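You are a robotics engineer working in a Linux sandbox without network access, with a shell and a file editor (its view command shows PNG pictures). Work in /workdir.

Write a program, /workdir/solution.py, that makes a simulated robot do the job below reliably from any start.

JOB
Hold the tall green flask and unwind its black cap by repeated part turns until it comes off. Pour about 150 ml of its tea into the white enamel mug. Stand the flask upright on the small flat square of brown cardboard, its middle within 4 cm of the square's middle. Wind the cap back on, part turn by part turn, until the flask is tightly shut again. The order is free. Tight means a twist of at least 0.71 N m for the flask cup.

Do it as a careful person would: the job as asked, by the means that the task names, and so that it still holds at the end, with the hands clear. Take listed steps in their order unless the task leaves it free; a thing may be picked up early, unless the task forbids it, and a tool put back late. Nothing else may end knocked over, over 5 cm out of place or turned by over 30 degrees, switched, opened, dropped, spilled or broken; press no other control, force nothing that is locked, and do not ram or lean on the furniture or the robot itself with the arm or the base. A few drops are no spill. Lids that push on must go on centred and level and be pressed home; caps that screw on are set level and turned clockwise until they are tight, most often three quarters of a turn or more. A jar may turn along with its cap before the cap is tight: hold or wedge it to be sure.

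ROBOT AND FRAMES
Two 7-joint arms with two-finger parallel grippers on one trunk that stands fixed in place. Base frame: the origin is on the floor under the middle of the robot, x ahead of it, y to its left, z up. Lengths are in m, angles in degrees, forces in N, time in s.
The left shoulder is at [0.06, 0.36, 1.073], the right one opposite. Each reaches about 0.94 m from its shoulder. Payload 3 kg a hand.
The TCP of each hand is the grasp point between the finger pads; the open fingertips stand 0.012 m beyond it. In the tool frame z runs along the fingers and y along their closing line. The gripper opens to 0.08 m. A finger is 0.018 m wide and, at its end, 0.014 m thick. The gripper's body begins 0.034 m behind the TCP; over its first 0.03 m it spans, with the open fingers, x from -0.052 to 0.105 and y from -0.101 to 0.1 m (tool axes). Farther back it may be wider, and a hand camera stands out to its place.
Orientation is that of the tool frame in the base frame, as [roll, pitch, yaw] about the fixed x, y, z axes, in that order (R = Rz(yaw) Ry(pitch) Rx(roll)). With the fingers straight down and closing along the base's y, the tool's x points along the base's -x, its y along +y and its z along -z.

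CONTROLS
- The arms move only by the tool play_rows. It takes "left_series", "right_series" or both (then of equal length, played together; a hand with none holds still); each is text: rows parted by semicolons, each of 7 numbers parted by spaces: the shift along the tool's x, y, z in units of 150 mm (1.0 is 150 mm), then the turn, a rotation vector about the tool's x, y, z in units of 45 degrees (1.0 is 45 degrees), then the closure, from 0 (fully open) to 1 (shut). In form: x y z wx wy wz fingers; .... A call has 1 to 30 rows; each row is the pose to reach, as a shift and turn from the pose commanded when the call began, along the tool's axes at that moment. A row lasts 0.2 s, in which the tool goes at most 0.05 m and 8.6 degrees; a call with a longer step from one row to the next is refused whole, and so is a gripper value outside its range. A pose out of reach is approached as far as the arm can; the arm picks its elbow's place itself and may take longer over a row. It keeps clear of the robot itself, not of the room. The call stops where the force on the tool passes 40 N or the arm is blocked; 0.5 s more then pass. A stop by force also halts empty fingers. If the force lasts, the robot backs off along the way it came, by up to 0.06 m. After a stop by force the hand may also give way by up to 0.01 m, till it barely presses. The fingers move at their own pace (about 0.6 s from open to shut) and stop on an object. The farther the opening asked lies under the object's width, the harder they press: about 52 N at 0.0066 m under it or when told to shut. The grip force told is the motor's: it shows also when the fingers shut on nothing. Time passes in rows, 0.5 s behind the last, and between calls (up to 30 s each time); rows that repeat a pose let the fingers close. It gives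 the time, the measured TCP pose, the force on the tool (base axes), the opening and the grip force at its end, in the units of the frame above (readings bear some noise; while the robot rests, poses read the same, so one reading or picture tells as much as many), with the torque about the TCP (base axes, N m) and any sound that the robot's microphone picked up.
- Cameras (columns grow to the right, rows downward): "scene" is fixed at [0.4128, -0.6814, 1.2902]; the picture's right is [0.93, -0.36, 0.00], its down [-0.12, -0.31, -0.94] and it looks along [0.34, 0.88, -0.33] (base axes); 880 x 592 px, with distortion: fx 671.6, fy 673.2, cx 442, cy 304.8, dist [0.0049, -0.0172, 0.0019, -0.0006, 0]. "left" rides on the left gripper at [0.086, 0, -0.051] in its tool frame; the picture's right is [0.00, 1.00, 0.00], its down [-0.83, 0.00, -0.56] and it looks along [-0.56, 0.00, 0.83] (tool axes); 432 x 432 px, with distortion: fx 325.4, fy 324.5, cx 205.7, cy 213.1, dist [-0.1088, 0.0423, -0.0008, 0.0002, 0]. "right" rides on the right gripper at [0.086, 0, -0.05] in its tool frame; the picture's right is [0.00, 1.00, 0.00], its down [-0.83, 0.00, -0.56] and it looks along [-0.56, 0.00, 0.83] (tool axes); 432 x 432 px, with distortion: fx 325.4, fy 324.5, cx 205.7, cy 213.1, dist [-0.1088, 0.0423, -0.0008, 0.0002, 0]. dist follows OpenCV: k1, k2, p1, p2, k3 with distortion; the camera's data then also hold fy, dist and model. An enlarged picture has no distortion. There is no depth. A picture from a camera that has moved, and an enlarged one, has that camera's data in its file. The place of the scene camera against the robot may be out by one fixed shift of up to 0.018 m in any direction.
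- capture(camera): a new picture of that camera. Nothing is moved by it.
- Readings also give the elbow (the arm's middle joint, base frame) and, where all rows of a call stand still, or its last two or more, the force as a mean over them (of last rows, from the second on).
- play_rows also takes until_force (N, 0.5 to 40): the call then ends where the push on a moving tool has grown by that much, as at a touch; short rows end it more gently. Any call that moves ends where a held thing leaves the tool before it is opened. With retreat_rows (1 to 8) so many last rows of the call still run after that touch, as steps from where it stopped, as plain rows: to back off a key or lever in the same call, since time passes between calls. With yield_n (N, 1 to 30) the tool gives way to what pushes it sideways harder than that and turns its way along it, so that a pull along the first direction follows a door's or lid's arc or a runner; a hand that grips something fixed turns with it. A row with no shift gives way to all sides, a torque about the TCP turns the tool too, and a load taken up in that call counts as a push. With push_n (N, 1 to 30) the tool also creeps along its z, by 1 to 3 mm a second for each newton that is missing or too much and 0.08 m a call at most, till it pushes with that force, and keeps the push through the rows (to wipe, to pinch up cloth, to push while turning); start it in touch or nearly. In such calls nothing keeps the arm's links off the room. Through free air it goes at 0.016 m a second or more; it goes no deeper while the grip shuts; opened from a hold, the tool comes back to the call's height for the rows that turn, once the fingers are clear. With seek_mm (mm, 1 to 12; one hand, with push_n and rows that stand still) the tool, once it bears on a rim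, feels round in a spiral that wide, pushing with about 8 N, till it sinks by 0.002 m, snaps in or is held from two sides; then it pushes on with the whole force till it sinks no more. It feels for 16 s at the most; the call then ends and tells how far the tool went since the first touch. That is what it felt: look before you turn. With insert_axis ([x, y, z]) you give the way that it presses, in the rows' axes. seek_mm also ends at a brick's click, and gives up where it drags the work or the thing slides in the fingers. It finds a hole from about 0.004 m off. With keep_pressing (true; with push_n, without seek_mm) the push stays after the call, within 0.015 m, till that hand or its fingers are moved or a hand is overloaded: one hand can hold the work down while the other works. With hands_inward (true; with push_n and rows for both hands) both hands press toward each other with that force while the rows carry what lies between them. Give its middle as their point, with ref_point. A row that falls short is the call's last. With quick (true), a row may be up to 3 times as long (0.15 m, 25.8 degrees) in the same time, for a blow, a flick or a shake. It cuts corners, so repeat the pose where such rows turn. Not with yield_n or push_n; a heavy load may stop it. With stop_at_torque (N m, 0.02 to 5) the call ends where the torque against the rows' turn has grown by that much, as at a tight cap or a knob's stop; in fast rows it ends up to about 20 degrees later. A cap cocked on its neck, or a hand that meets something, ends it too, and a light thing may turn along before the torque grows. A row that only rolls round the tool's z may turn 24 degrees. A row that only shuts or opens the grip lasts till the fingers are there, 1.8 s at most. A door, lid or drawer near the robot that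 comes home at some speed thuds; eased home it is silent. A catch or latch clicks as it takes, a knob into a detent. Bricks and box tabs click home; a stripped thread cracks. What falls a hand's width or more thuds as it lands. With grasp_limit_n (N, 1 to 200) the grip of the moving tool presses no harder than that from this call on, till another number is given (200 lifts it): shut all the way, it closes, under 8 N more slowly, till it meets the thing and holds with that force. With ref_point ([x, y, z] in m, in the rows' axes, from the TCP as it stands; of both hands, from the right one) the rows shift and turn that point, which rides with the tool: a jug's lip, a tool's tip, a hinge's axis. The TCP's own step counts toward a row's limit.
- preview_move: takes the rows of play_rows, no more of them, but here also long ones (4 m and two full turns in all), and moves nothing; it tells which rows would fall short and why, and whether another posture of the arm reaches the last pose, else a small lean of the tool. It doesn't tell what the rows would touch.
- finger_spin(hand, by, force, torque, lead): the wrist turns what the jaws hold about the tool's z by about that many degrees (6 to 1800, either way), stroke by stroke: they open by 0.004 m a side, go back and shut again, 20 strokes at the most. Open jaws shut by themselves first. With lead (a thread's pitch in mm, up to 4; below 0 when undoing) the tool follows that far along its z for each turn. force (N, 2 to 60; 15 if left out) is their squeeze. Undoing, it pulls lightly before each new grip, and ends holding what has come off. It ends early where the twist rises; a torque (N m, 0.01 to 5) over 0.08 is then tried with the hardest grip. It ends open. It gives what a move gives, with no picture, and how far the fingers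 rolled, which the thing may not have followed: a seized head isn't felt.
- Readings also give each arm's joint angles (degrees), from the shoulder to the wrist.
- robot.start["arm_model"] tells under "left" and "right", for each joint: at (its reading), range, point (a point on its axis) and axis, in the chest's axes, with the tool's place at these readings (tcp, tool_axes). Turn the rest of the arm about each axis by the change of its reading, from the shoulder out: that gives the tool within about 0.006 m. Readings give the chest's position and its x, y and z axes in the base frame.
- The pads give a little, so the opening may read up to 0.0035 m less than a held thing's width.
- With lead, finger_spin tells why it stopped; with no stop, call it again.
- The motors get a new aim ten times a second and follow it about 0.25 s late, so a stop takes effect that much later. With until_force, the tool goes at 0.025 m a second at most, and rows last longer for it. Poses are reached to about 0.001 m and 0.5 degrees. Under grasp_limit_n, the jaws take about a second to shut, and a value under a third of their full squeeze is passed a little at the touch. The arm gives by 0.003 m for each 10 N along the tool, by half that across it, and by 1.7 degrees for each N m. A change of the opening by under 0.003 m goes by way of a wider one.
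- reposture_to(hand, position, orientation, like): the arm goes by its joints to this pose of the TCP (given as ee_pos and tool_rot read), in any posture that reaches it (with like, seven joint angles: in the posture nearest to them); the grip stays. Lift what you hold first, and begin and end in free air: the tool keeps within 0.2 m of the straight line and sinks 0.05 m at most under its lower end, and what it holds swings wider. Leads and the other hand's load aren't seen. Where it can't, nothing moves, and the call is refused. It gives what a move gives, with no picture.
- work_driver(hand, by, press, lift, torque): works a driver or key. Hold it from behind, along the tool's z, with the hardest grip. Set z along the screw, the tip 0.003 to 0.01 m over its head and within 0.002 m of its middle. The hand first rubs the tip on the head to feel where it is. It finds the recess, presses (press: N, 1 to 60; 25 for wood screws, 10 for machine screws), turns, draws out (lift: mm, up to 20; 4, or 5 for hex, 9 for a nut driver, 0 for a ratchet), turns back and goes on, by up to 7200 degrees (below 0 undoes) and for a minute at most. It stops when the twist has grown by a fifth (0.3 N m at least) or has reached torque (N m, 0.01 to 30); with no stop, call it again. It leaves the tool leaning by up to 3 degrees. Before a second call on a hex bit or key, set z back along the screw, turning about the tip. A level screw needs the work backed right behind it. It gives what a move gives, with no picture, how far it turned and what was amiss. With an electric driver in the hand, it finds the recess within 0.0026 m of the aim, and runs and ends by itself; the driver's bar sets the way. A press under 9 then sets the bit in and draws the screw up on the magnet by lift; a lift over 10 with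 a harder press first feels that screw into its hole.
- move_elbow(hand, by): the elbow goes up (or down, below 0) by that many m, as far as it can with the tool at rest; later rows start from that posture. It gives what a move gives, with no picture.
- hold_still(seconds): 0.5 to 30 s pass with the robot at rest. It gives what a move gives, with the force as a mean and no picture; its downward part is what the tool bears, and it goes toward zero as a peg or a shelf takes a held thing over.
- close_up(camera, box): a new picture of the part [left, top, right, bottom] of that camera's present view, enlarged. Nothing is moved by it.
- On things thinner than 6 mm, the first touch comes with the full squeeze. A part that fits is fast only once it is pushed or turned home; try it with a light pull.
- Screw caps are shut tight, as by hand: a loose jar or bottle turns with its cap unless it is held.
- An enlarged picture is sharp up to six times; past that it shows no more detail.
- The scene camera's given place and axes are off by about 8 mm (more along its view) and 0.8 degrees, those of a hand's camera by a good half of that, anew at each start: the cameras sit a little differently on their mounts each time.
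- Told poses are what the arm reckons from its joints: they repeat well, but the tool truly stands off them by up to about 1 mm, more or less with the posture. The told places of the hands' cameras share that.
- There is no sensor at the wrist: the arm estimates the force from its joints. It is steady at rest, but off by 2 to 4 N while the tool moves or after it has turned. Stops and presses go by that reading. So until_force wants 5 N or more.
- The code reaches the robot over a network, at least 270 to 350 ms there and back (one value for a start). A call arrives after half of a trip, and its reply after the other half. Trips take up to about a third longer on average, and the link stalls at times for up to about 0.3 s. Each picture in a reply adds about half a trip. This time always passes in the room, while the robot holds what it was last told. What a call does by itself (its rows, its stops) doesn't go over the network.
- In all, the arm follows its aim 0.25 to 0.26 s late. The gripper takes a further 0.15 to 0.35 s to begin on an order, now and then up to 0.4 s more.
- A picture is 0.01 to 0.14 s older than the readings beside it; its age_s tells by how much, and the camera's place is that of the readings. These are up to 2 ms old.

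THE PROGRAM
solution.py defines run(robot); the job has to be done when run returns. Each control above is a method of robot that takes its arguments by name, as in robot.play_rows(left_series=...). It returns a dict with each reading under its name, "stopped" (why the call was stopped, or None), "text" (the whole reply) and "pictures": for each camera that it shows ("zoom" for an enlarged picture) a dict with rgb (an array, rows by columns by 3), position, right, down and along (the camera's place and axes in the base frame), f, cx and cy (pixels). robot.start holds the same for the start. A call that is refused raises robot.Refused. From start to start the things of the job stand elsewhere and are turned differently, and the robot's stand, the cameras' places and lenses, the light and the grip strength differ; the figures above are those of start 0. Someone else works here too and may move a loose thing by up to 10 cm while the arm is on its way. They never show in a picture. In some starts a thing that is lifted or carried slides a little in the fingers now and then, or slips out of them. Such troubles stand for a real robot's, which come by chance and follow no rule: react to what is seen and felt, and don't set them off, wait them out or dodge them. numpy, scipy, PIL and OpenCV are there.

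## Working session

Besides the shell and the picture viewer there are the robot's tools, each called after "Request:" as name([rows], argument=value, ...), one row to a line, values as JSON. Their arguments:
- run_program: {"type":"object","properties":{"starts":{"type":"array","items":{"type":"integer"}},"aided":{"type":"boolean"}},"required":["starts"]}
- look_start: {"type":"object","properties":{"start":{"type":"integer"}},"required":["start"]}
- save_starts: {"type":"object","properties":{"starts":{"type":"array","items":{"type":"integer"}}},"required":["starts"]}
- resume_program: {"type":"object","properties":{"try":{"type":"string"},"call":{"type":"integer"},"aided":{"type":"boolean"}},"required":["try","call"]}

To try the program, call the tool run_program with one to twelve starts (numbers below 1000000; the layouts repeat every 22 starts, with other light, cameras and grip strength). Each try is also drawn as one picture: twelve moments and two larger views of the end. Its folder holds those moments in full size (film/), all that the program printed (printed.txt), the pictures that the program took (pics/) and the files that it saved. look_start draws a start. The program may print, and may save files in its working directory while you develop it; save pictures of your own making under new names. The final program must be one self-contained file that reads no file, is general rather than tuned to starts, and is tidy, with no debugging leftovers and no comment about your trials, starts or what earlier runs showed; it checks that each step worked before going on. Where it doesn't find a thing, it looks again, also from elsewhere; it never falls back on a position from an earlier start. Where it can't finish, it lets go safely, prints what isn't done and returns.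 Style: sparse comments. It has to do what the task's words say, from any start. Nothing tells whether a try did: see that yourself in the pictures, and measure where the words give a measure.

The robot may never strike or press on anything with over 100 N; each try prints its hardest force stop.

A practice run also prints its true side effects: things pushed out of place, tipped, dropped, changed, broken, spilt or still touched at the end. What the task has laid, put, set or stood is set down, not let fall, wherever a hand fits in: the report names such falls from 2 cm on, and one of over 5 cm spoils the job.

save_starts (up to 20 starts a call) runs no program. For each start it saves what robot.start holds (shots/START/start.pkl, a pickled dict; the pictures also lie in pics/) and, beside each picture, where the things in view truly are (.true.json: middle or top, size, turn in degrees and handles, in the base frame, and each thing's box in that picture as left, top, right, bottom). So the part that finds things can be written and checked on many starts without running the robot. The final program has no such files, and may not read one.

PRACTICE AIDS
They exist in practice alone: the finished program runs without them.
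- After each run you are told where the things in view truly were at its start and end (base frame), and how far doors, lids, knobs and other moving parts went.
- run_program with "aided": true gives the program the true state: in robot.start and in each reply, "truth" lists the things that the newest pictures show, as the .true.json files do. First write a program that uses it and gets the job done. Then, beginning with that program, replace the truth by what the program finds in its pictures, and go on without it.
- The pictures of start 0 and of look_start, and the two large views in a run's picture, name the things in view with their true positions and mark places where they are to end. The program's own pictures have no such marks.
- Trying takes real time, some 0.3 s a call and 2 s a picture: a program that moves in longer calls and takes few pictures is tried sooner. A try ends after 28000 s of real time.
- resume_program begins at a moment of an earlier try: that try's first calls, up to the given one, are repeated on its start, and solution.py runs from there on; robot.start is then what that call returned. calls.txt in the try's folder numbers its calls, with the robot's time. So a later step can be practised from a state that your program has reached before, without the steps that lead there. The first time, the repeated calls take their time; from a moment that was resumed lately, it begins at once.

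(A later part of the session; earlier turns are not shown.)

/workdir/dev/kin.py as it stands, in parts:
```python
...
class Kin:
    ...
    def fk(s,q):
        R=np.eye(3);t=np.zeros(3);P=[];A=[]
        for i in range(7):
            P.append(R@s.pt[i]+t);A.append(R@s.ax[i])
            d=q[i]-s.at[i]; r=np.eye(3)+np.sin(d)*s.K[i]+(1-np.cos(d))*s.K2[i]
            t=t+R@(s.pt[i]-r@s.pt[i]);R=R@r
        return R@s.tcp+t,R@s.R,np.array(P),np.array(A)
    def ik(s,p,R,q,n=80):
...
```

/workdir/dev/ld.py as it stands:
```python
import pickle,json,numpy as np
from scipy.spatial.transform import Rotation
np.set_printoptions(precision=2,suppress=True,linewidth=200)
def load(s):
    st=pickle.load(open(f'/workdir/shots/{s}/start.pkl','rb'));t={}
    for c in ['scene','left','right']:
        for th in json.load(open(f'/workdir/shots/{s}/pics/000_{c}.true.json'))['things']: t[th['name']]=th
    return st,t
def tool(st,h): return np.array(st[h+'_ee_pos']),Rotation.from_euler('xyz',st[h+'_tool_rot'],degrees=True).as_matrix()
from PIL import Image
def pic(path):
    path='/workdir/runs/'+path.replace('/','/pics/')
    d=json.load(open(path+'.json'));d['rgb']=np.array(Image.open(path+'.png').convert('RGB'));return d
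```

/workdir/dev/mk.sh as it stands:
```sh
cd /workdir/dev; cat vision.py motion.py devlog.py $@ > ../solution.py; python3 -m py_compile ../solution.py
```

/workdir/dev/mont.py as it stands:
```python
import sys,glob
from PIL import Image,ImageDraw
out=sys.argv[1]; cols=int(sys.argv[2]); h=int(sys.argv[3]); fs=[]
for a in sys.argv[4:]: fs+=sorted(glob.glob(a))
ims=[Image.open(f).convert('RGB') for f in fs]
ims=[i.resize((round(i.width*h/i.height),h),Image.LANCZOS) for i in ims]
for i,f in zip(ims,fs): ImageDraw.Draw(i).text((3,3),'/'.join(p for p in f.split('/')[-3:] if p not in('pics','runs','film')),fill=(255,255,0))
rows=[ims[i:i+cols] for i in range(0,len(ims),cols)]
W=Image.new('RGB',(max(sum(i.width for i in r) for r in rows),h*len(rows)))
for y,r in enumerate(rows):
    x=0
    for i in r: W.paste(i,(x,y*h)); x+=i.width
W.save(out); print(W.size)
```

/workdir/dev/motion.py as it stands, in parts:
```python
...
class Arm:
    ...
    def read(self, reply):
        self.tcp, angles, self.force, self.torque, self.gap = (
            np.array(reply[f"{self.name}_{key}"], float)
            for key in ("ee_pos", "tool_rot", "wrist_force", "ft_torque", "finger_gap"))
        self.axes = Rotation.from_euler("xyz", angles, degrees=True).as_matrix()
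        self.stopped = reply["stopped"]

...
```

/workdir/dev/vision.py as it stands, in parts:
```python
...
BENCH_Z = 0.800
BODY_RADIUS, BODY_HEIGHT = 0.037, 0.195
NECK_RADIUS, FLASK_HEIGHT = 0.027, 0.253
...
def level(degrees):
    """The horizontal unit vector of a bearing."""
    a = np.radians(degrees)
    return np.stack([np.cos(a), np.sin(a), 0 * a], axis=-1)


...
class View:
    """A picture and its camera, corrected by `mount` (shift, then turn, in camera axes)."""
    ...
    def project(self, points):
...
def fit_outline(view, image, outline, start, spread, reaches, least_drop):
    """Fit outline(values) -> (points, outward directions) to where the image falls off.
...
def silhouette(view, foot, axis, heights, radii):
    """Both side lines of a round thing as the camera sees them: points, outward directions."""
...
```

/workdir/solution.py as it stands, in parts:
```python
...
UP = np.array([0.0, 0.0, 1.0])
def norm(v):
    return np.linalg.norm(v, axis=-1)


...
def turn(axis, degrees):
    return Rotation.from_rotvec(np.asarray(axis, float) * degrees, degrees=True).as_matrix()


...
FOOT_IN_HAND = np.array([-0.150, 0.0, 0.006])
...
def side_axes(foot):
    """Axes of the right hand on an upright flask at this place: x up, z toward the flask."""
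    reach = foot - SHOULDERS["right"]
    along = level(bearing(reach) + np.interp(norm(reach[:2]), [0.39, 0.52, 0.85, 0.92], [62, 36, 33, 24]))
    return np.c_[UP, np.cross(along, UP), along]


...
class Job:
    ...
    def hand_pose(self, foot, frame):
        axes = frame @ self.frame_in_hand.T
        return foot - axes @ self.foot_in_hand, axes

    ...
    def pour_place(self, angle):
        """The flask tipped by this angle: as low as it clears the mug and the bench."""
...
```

```bash
cd /workdir/dev; sh mk.sh; cat > t6.py <<'E'
import sys;sys.path.insert(0,'..')
from solution import *
from ld import *
from kin import Kin
def near(k,p,R,like):
    like=np.radians(like);q,e=k.ik(p,R,like)
    for i in range(40): q,e=k.ik(p,R,q+0.2*(like-q))
    return q
def track(k,q,poses):
    Q=[]
    for p,R in poses:
        c,C,_,_=k.fk(q);w=Rotation.from_matrix(C.T@R).as_rotvec(degrees=True)
        for t in np.linspace(0,1,6)[1:]:
            q,e=k.ik(c+t*(p-c),C@turn(w,t),q);Q.append(q)
    return Q
for like in ([-30,25,40,130,105,60,15],[0,10,0,130,115,65,25],[15,15,-20,130,115,65,25]):
  print(like)
  for s in [0,1,3,6,9,11,14,17,19,20]:
    st,t=load(s);k=Kin(st['arm_model']['right'],np.array(st['chest position']))
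    j=Job.__new__(Job);j.foot_in_hand=FOOT_IN_HAND;j.frame_in_hand=np.eye(3)
    M=np.array(t['enamel mug']['centre']);B=turn(UP,t['enamel mug']['yaw'])
    j.rim=M-0.016*B[:,0];j.rim[2]=0.879
    F=np.r_[t['vacuum flask']['centre'][:2],0.8];C=np.r_[t['cardboard scrap']['centre'][:2],0.804]
    A=side_axes(F);q=near(k,F+A@[0.31,0,-0.206],A,like)
    Q=[q]+track(k,q,[(F+A@[0.19,0,-0.136],A),j.hand_pose(F,A),j.hand_pose(C,side_axes(C))]+[j.hand_pose(*j.pour_place(a)) for a in(0,30,60,87)])
    gap=9
    for q in Q:
        _,_,P,X=k.fk(q)
        for e in(P[3]+0.06*X[3],P[3]-0.06*X[3],P[4],(P[3]+P[4])/2):
            d=((e-M)@B)[:2]-[-0.635,-0.41];gap=min(gap,norm(np.maximum(d,0))-0.06)
    print(' ',s,np.degrees(Q[0]).round(),np.degrees(Q[15]).round(),np.degrees(Q[-1]).round(),'gap %.3f'%gap)
E
python3 t6.py
```

```text
[-30, 25, 40, 130, 105, 60, 15]
  0 [-31.  19.  42. 114. 113.  51.  38.] [-23.  39.  41. 112. 119.  50.  15.] [-22.  57.  49.  97. 111.  39. 100.] gap -0.018
  1 [-38. -17.  23. 153. 106.  84.  43.] [ -0.  59.  28.  71. 114.  39.  30.] [-26.  45.  44. 112. 117.  49.  97.] gap 0.033
  3 [-30.  20.  42. 113. 115.  48.  37.] [-25.  38.  42. 115. 120.  51.  14.] [-26.  54.  49. 101. 112.  41.  99.] gap 0.034
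  6 [-28.  23.  42. 108. 122.  42.  32.] [-12.  49.  38.  94. 115.  43.  21.] [-26.  54.  48. 101. 113.  41.  99.] gap 0.038
  9 [-38. -19.  22. 155. 105.  85.  43.] [-12.  35.  36. 116. 121.  54.  16.] [-27.  39.  43. 122. 119.  55.  96.] gap 0.044
  11 [-65. -29.  -4. 164.  89.  88.  44.] [-49.   7.  11. 155.  84.  90.  18.] [-59.  12.   1. 156.  82.  92.  99.] gap 0.198
  14 [-41.   1.  33. 134. 112.  69.  41.] [-31.  25.  40. 132. 122.  61.  13.] [-39.  37.  45. 127. 119.  56.  94.] gap 0.128
  17 [-39. -14.  25. 150. 108.  81.  43.] [  4.  63.  28.  63. 115.  35.  31.] [-27.  46.  45. 112. 117.  48.  97.] gap 0.027
  19 [-39. -21.  19. 157. 103.  87.  44.] [ -9.  40.  35. 106. 120.  50.  18.] [-27.  39.  43. 122. 119.  55.  96.] gap 0.045
  20 [-62. -29.  -1. 165.  92.  87.  44.] [-50.   7.  10. 155.  85.  90.  18.] [-55.  13.   4. 154.  83.  91. 100.] gap 0.150
[0, 10, 0, 130, 115, 65, 25]
  0 [  4.  15.   4. 115. 118.  59.  42.] [  7.  31.   8. 114. 128.  64.  24.] [  1.  44.  19.  99. 124.  56. 109.] gap 0.031
  1 [ -6. -16.  -7. 153. 103.  76.  41.] [ 16.  54.   3.  73. 128.  49.  37.] [  0.  35.  14. 114. 127.  63. 106.] gap 0.055
  3 [  4.  15.   4. 114. 120.  57.  41.] [  6.  29.   8. 117. 128.  64.  23.] [ -2.  42.  18. 103. 125.  58. 108.] gap 0.084
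  6 [  5.  18.   4. 110. 127.  51.  38.] [ 12.  42.   8.  96. 127.  57.  29.] [ -1.  42.  17. 103. 125.  58. 108.] gap 0.089
  9 [ -7. -18.  -8. 154. 101.  76.  42.] [ 14.  29.   8. 118. 128.  65.  23.] [  1.  30.  13. 124. 127.  68. 104.] gap 0.054
  11 [-37. -33. -29. 165.  84.  74.  45.] [-17.   7. -22. 155.  86.  94.  18.] [-27.  14. -31. 156.  85.  99.  98.] gap 0.117
  14 [ -4.   1.  -4. 134. 112.  69.  41.] [  4.  20.   4. 134. 128.  72.  20.] [ -5.  27.  10. 129. 127.  71. 103.] gap 0.154
  17 [ -6. -13.  -7. 150. 105.  75.  41.] [ 18.  59.   4.  65. 129.  44.  38.] [ -0.  35.  15. 114. 127.  63. 106.] gap 0.055
  19 [ -8. -20. -10. 157.  99.  77.  42.] [ 15.  35.   7. 108. 128.  61.  26.] [  1.  30.  13. 124. 127.  68. 104.] gap 0.053
  20 [-34. -33. -27. 165.  86.  74.  45.] [-18.   8. -23. 155.  87.  94.  18.] [-23.  15. -28. 154.  87.  98.  99.] gap 0.071
[15, 15, -20, 130, 115, 65, 25]
  0 [ 20.  15. -14. 115. 121.  62.  44.] [ 22.  31.  -9. 115. 133.  69.  28.] [ 14.  42.   4. 101. 130.  62. 113.] gap 0.051
  1 [ 10. -17. -23. 153. 101.  72.  41.] [ 25.  55. -11.  74. 135.  54.  41.] [ 15.  34.  -1. 115. 131.  69. 110.] gap 0.031
  3 [ 20.  16. -13. 114. 123.  60.  43.] [ 22.  29.  -9. 118. 132.  70.  27.] [ 12.  40.   2. 104. 130.  64. 112.] gap 0.104
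  6 [ 21.  18. -13. 110. 129.  54.  41.] [ 25.  42.  -8.  97. 133.  62.  34.] [ 12.  40.   2. 104. 131.  64. 113.] gap 0.112
  9 [  9. -19. -24. 154.  99.  72.  41.] [ 28.  29.  -8. 119. 132.  70.  26.] [ 16.  29.  -2. 125. 131.  73. 107.] gap 0.029
  11 [-27. -37. -39. 165.  80.  68.  46.] [ -1.   9. -38. 155.  87.  97.  18.] [-12.  18. -46. 156.  87. 103.  98.] gap 0.080
  14 [ 13.   1. -22. 134. 112.  69.  41.] [ 21.  20. -13. 134. 130.  76.  23.] [ 11.  26.  -6. 130. 131.  76. 107.] gap 0.155
  17 [ 11. -14. -23. 149. 103.  71.  40.] [ 27.  59. -11.  66. 137.  49.  42.] [ 14.  34.  -1. 115. 131.  69. 110.] gap 0.034
  19 [  7. -22. -24. 157.  97.  72.  41.] [ 28.  34.  -8. 109. 133.  66.  30.] [ 16.  29.  -2. 125. 131.  73. 107.] gap 0.028
  20 [-23. -37. -37. 165.  83.  67.  45.] [ -2.   9. -38. 155.  88.  96.  18.] [ -8.  18. -42. 154.  89. 102.  99.] gap 0.036
```

```bash
cd /workdir/runs; python3 ../dev/mont.py ../pics/a.png 5 320 012_start17/pics/{006_right,010_right,029_right,035_right,074_right,012_left,015_left,030_left,076_left,070_left}.png 012_start11/pics/{012_right,029_right,014_left,017_left,030_left}.png
```

```text
(320, 320)
```

View /workdir/pics/a.png

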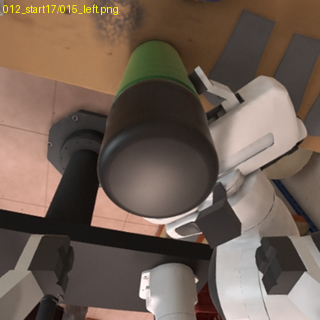

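```bash
cd /workdir/runs; cat ../dev/mont.py; head -20 012_start17/calls.txt; ls 012_start1[17]/pics/*{left,right}.png | tr '\n' ' '; python3 ../dev/mont.py ../pics/a.png 6 270 $(ls 012_start17/pics/*{right,left}.png 012_start11/pics/*{right,left}.png | grep -v '/00[0-5]')
```

```text
import sys,glob
from PIL import Image,ImageDraw
out=sys.argv[1]; cols=int(sys.argv[2]); h=int(sys.argv[3]); fs=[]
for a in sys.argv[4:]: fs+=sorted(glob.glob(a))
ims=[Image.open(f).convert('RGB') for f in fs]
ims=[i.resize((round(i.width*h/i.height),h),Image.LANCZOS) for i in ims]
for i,f in zip(ims,fs): ImageDraw.Draw(i).text((3,3),'/'.join(p for p in f.split('/')[-3:] if p not in('pics','runs','film')),fill=(255,255,0))
rows=[ims[i:i+cols] for i in range(0,len(ims),cols)]
W=Image.new('RGB',(max(sum(i.width for i in r) for r in rows),h*len(rows)))
for y,r in enumerate(rows):
    x=0
    for i in r: W.paste(i,(x,y*h)); x+=i.width
W.save(out); print(W.size)
1 4.3 s reposture_to
2 4.7 s capture
3 6.9 s play_rows
4 7.3 s capture
5 9.7 s play_rows
6 10.0 s capture
7 12.1 s play_rows
8 14.1 s play_rows
9 15.1 s play_rows
10 15.5 s capture
11 20.9 s play_rows
12 21.3 s capture
13 25.2 s play_rows
14 27.1 s play_rows
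15 27.5 s capture
16 30.1 s play_rows
17 31.4 s play_rows
18 35.5 s play_rows
19 36.7 s play_rows
20 41.0 s play_rows
012_start11/pics/000_left.png 012_start11/pics/000_right.png 012_start11/pics/002_right.png 012_start11/pics/005_right.png 012_start11/pics/007_right.png 012_start11/pics/015_right.png 012_start11/pics/018_left.png 012_start11/pics/022_left.png 012_start11/pics/038_right.png 012_start11/pics/039_left.png 012_start17/pics/000_left.png 012_start17/pics/000_right.png 012_start17/pics/002_right.png 012_start17/pics/005_right.png 012_start17/pics/007_right.png 012_start17/pics/012_right.png 012_start17/pics/015_left.png 012_start17/pics/019_left.png 012_start17/pics/038_right.png 012_start17/pics/039_left.png 012_start17/pics/046_right.png 012_start17/pics/087_left.png 012_start17/pics/092_right.png 012_start17/pics/094_left.png (1620, 810)
```

View /workdir/pics/a.png

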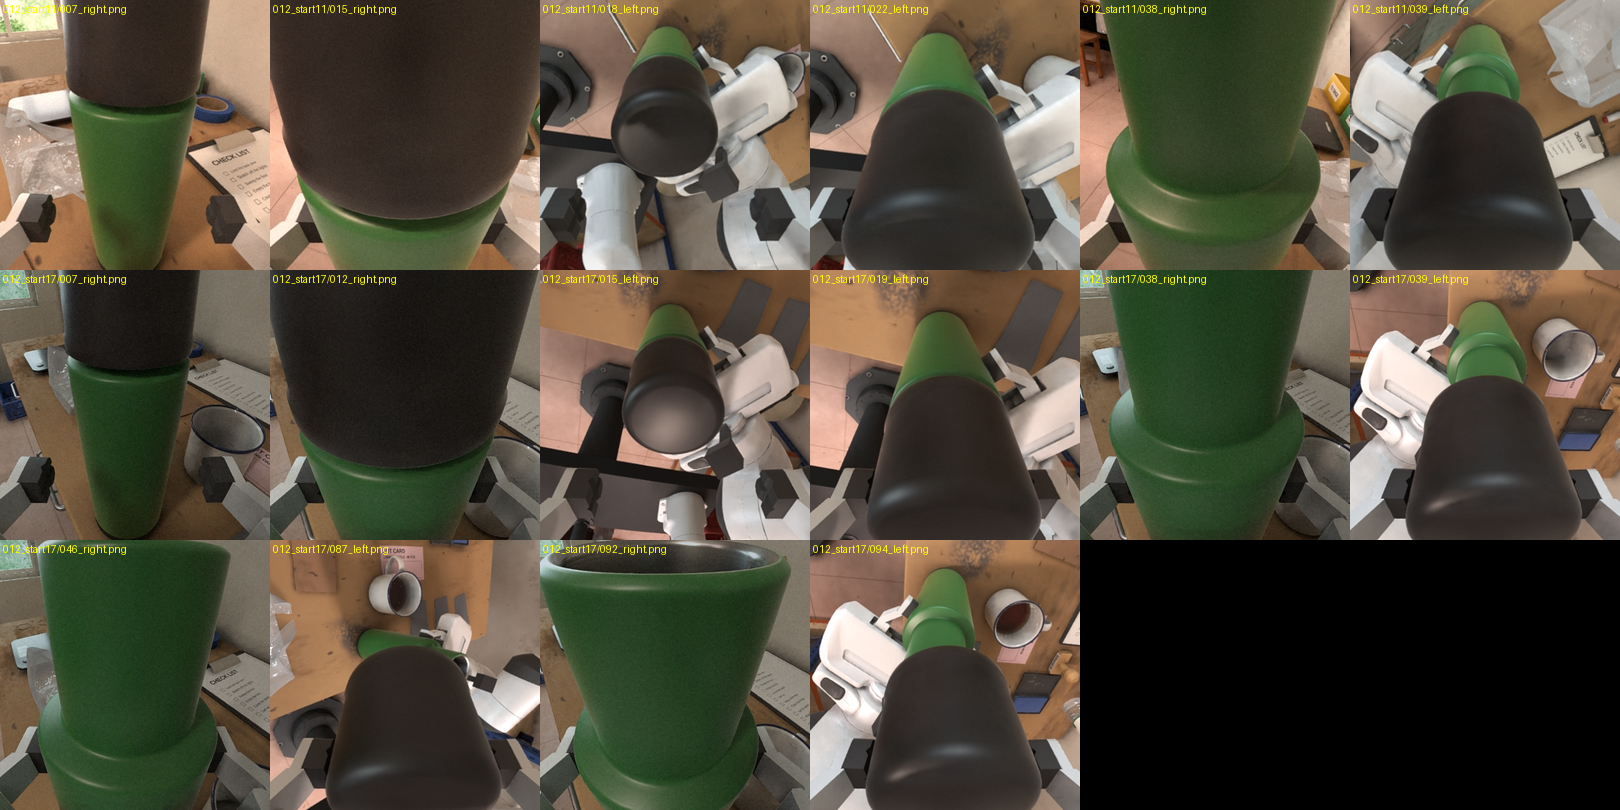

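```bash
cd /workdir/dev; python3 - <<'E'
s=open('vision.py').read()
s=s.replace("BODY_RADIUS, BODY_HEIGHT = 0.037, 0.195","BODY_RADIUS = 0.038")
open('vision.py','w').write(s)
E
cat > t7.py <<'E'
from vision import *
from ld import *
CAL=pickle.load(open('cal.pkl','rb'))
ims=[]
for s,n,tcp,rot,tr in[(17,'039',[0.6428,-0.1099,1.1173],[177.3,3.0,95.9],[2.4,0.5,12.5]),(11,'039',[0.4187,-0.3356,1.1206],[176.0,11.7,97.5],[0.5,0,13.6]),(11,'022',[0.4249,-0.3486,1.0511],[168.3,-1.9,17.8],[2.1,0,13.3]),(11,'018',[0.4196,-0.3364,1.1206],[168.4,-1.7,17.4],[2,1,83.5])]:
    v=View(pic(f'012_start{s}/{n}_left'),CAL[s]['left']);R=Rotation.from_euler('xyz',rot,degrees=True).as_matrix();tcp=np.array(tcp)
    def outline(x):
        A=R@turn([0,1,0],x[3]);c=tcp+R@x[:3];foot=c+0.033*A[:,2]
        h=np.linspace(0.007,0.052,16)
        p,o=silhouette(v,foot,-A[:,2],h,np.interp(h,[0,0.066],x[4:6]))
        w=level(np.arange(-50,51,5.))@A.T
        return np.vstack([p,foot+x[4]*w-x[6]*A[:,2]]),np.vstack([o,w])
    for sp in([1e-4]*3+[0.1,0.01,0.01,0.01],):
        x,q=fit_outline(v,-v.log[...,1],outline,np.r_[np.array(tr)/1000,0,0.037,0.035,0.003],sp,(15,6,3),0.2);print(s,n,x*[1e3,1e3,1e3,1,1e3,1e3,1e3],q)
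    y,q=fit_outline(v,-v.log[...,1],outline,np.r_[np.array(tr)/1000,0,0.0368,0.0338,0.004],[0.01,0.003,0.01,5,1e-6,1e-6,1e-6],(15,6,3),0.2);print('    ',y*[1e3,1e3,1e3,1,1e3,1e3,1e3],q)
    im=(255*(v.rgb/255)**0.6).astype(np.uint8).copy()
    for a in v.project(outline(x)[0]): cv2.circle(im,(int(round(a[0])),int(round(a[1]))),1,(255,0,0),-1)
    ims.append(im)
Image.fromarray(np.hstack(ims)).save('../pics/a.png')
E
python3 t7.py
```

```text
17 039 [ 2.4  -0.19 12.5   0.   37.16 35.54 -2.42] 0.7169811320754716
     [ 5.16 -0.45 14.62 -1.79 36.8  33.8   4.  ] 0.7924528301886793
11 039 [ 0.5  -1.11 13.6   0.   37.81 33.46 -0.95] 0.8113207547169812
     [ 1.65 -1.13 17.    2.14 36.8  33.8   4.  ] 0.7924528301886793
11 022 [ 2.1  -1.21 13.3  -0.   36.63 34.24  0.98] 0.6792452830188679
     [ 2.62 -1.23 15.3  -1.12 36.8  33.8   4.  ] 0.7169811320754716
11 018 [ 2.    0.99 83.5   0.   41.81 37.18 21.07] 0.5660377358490566
     [ 1.73 -3.47 83.47  1.78 36.8  33.8   4.  ] 0.8490566037735849
```

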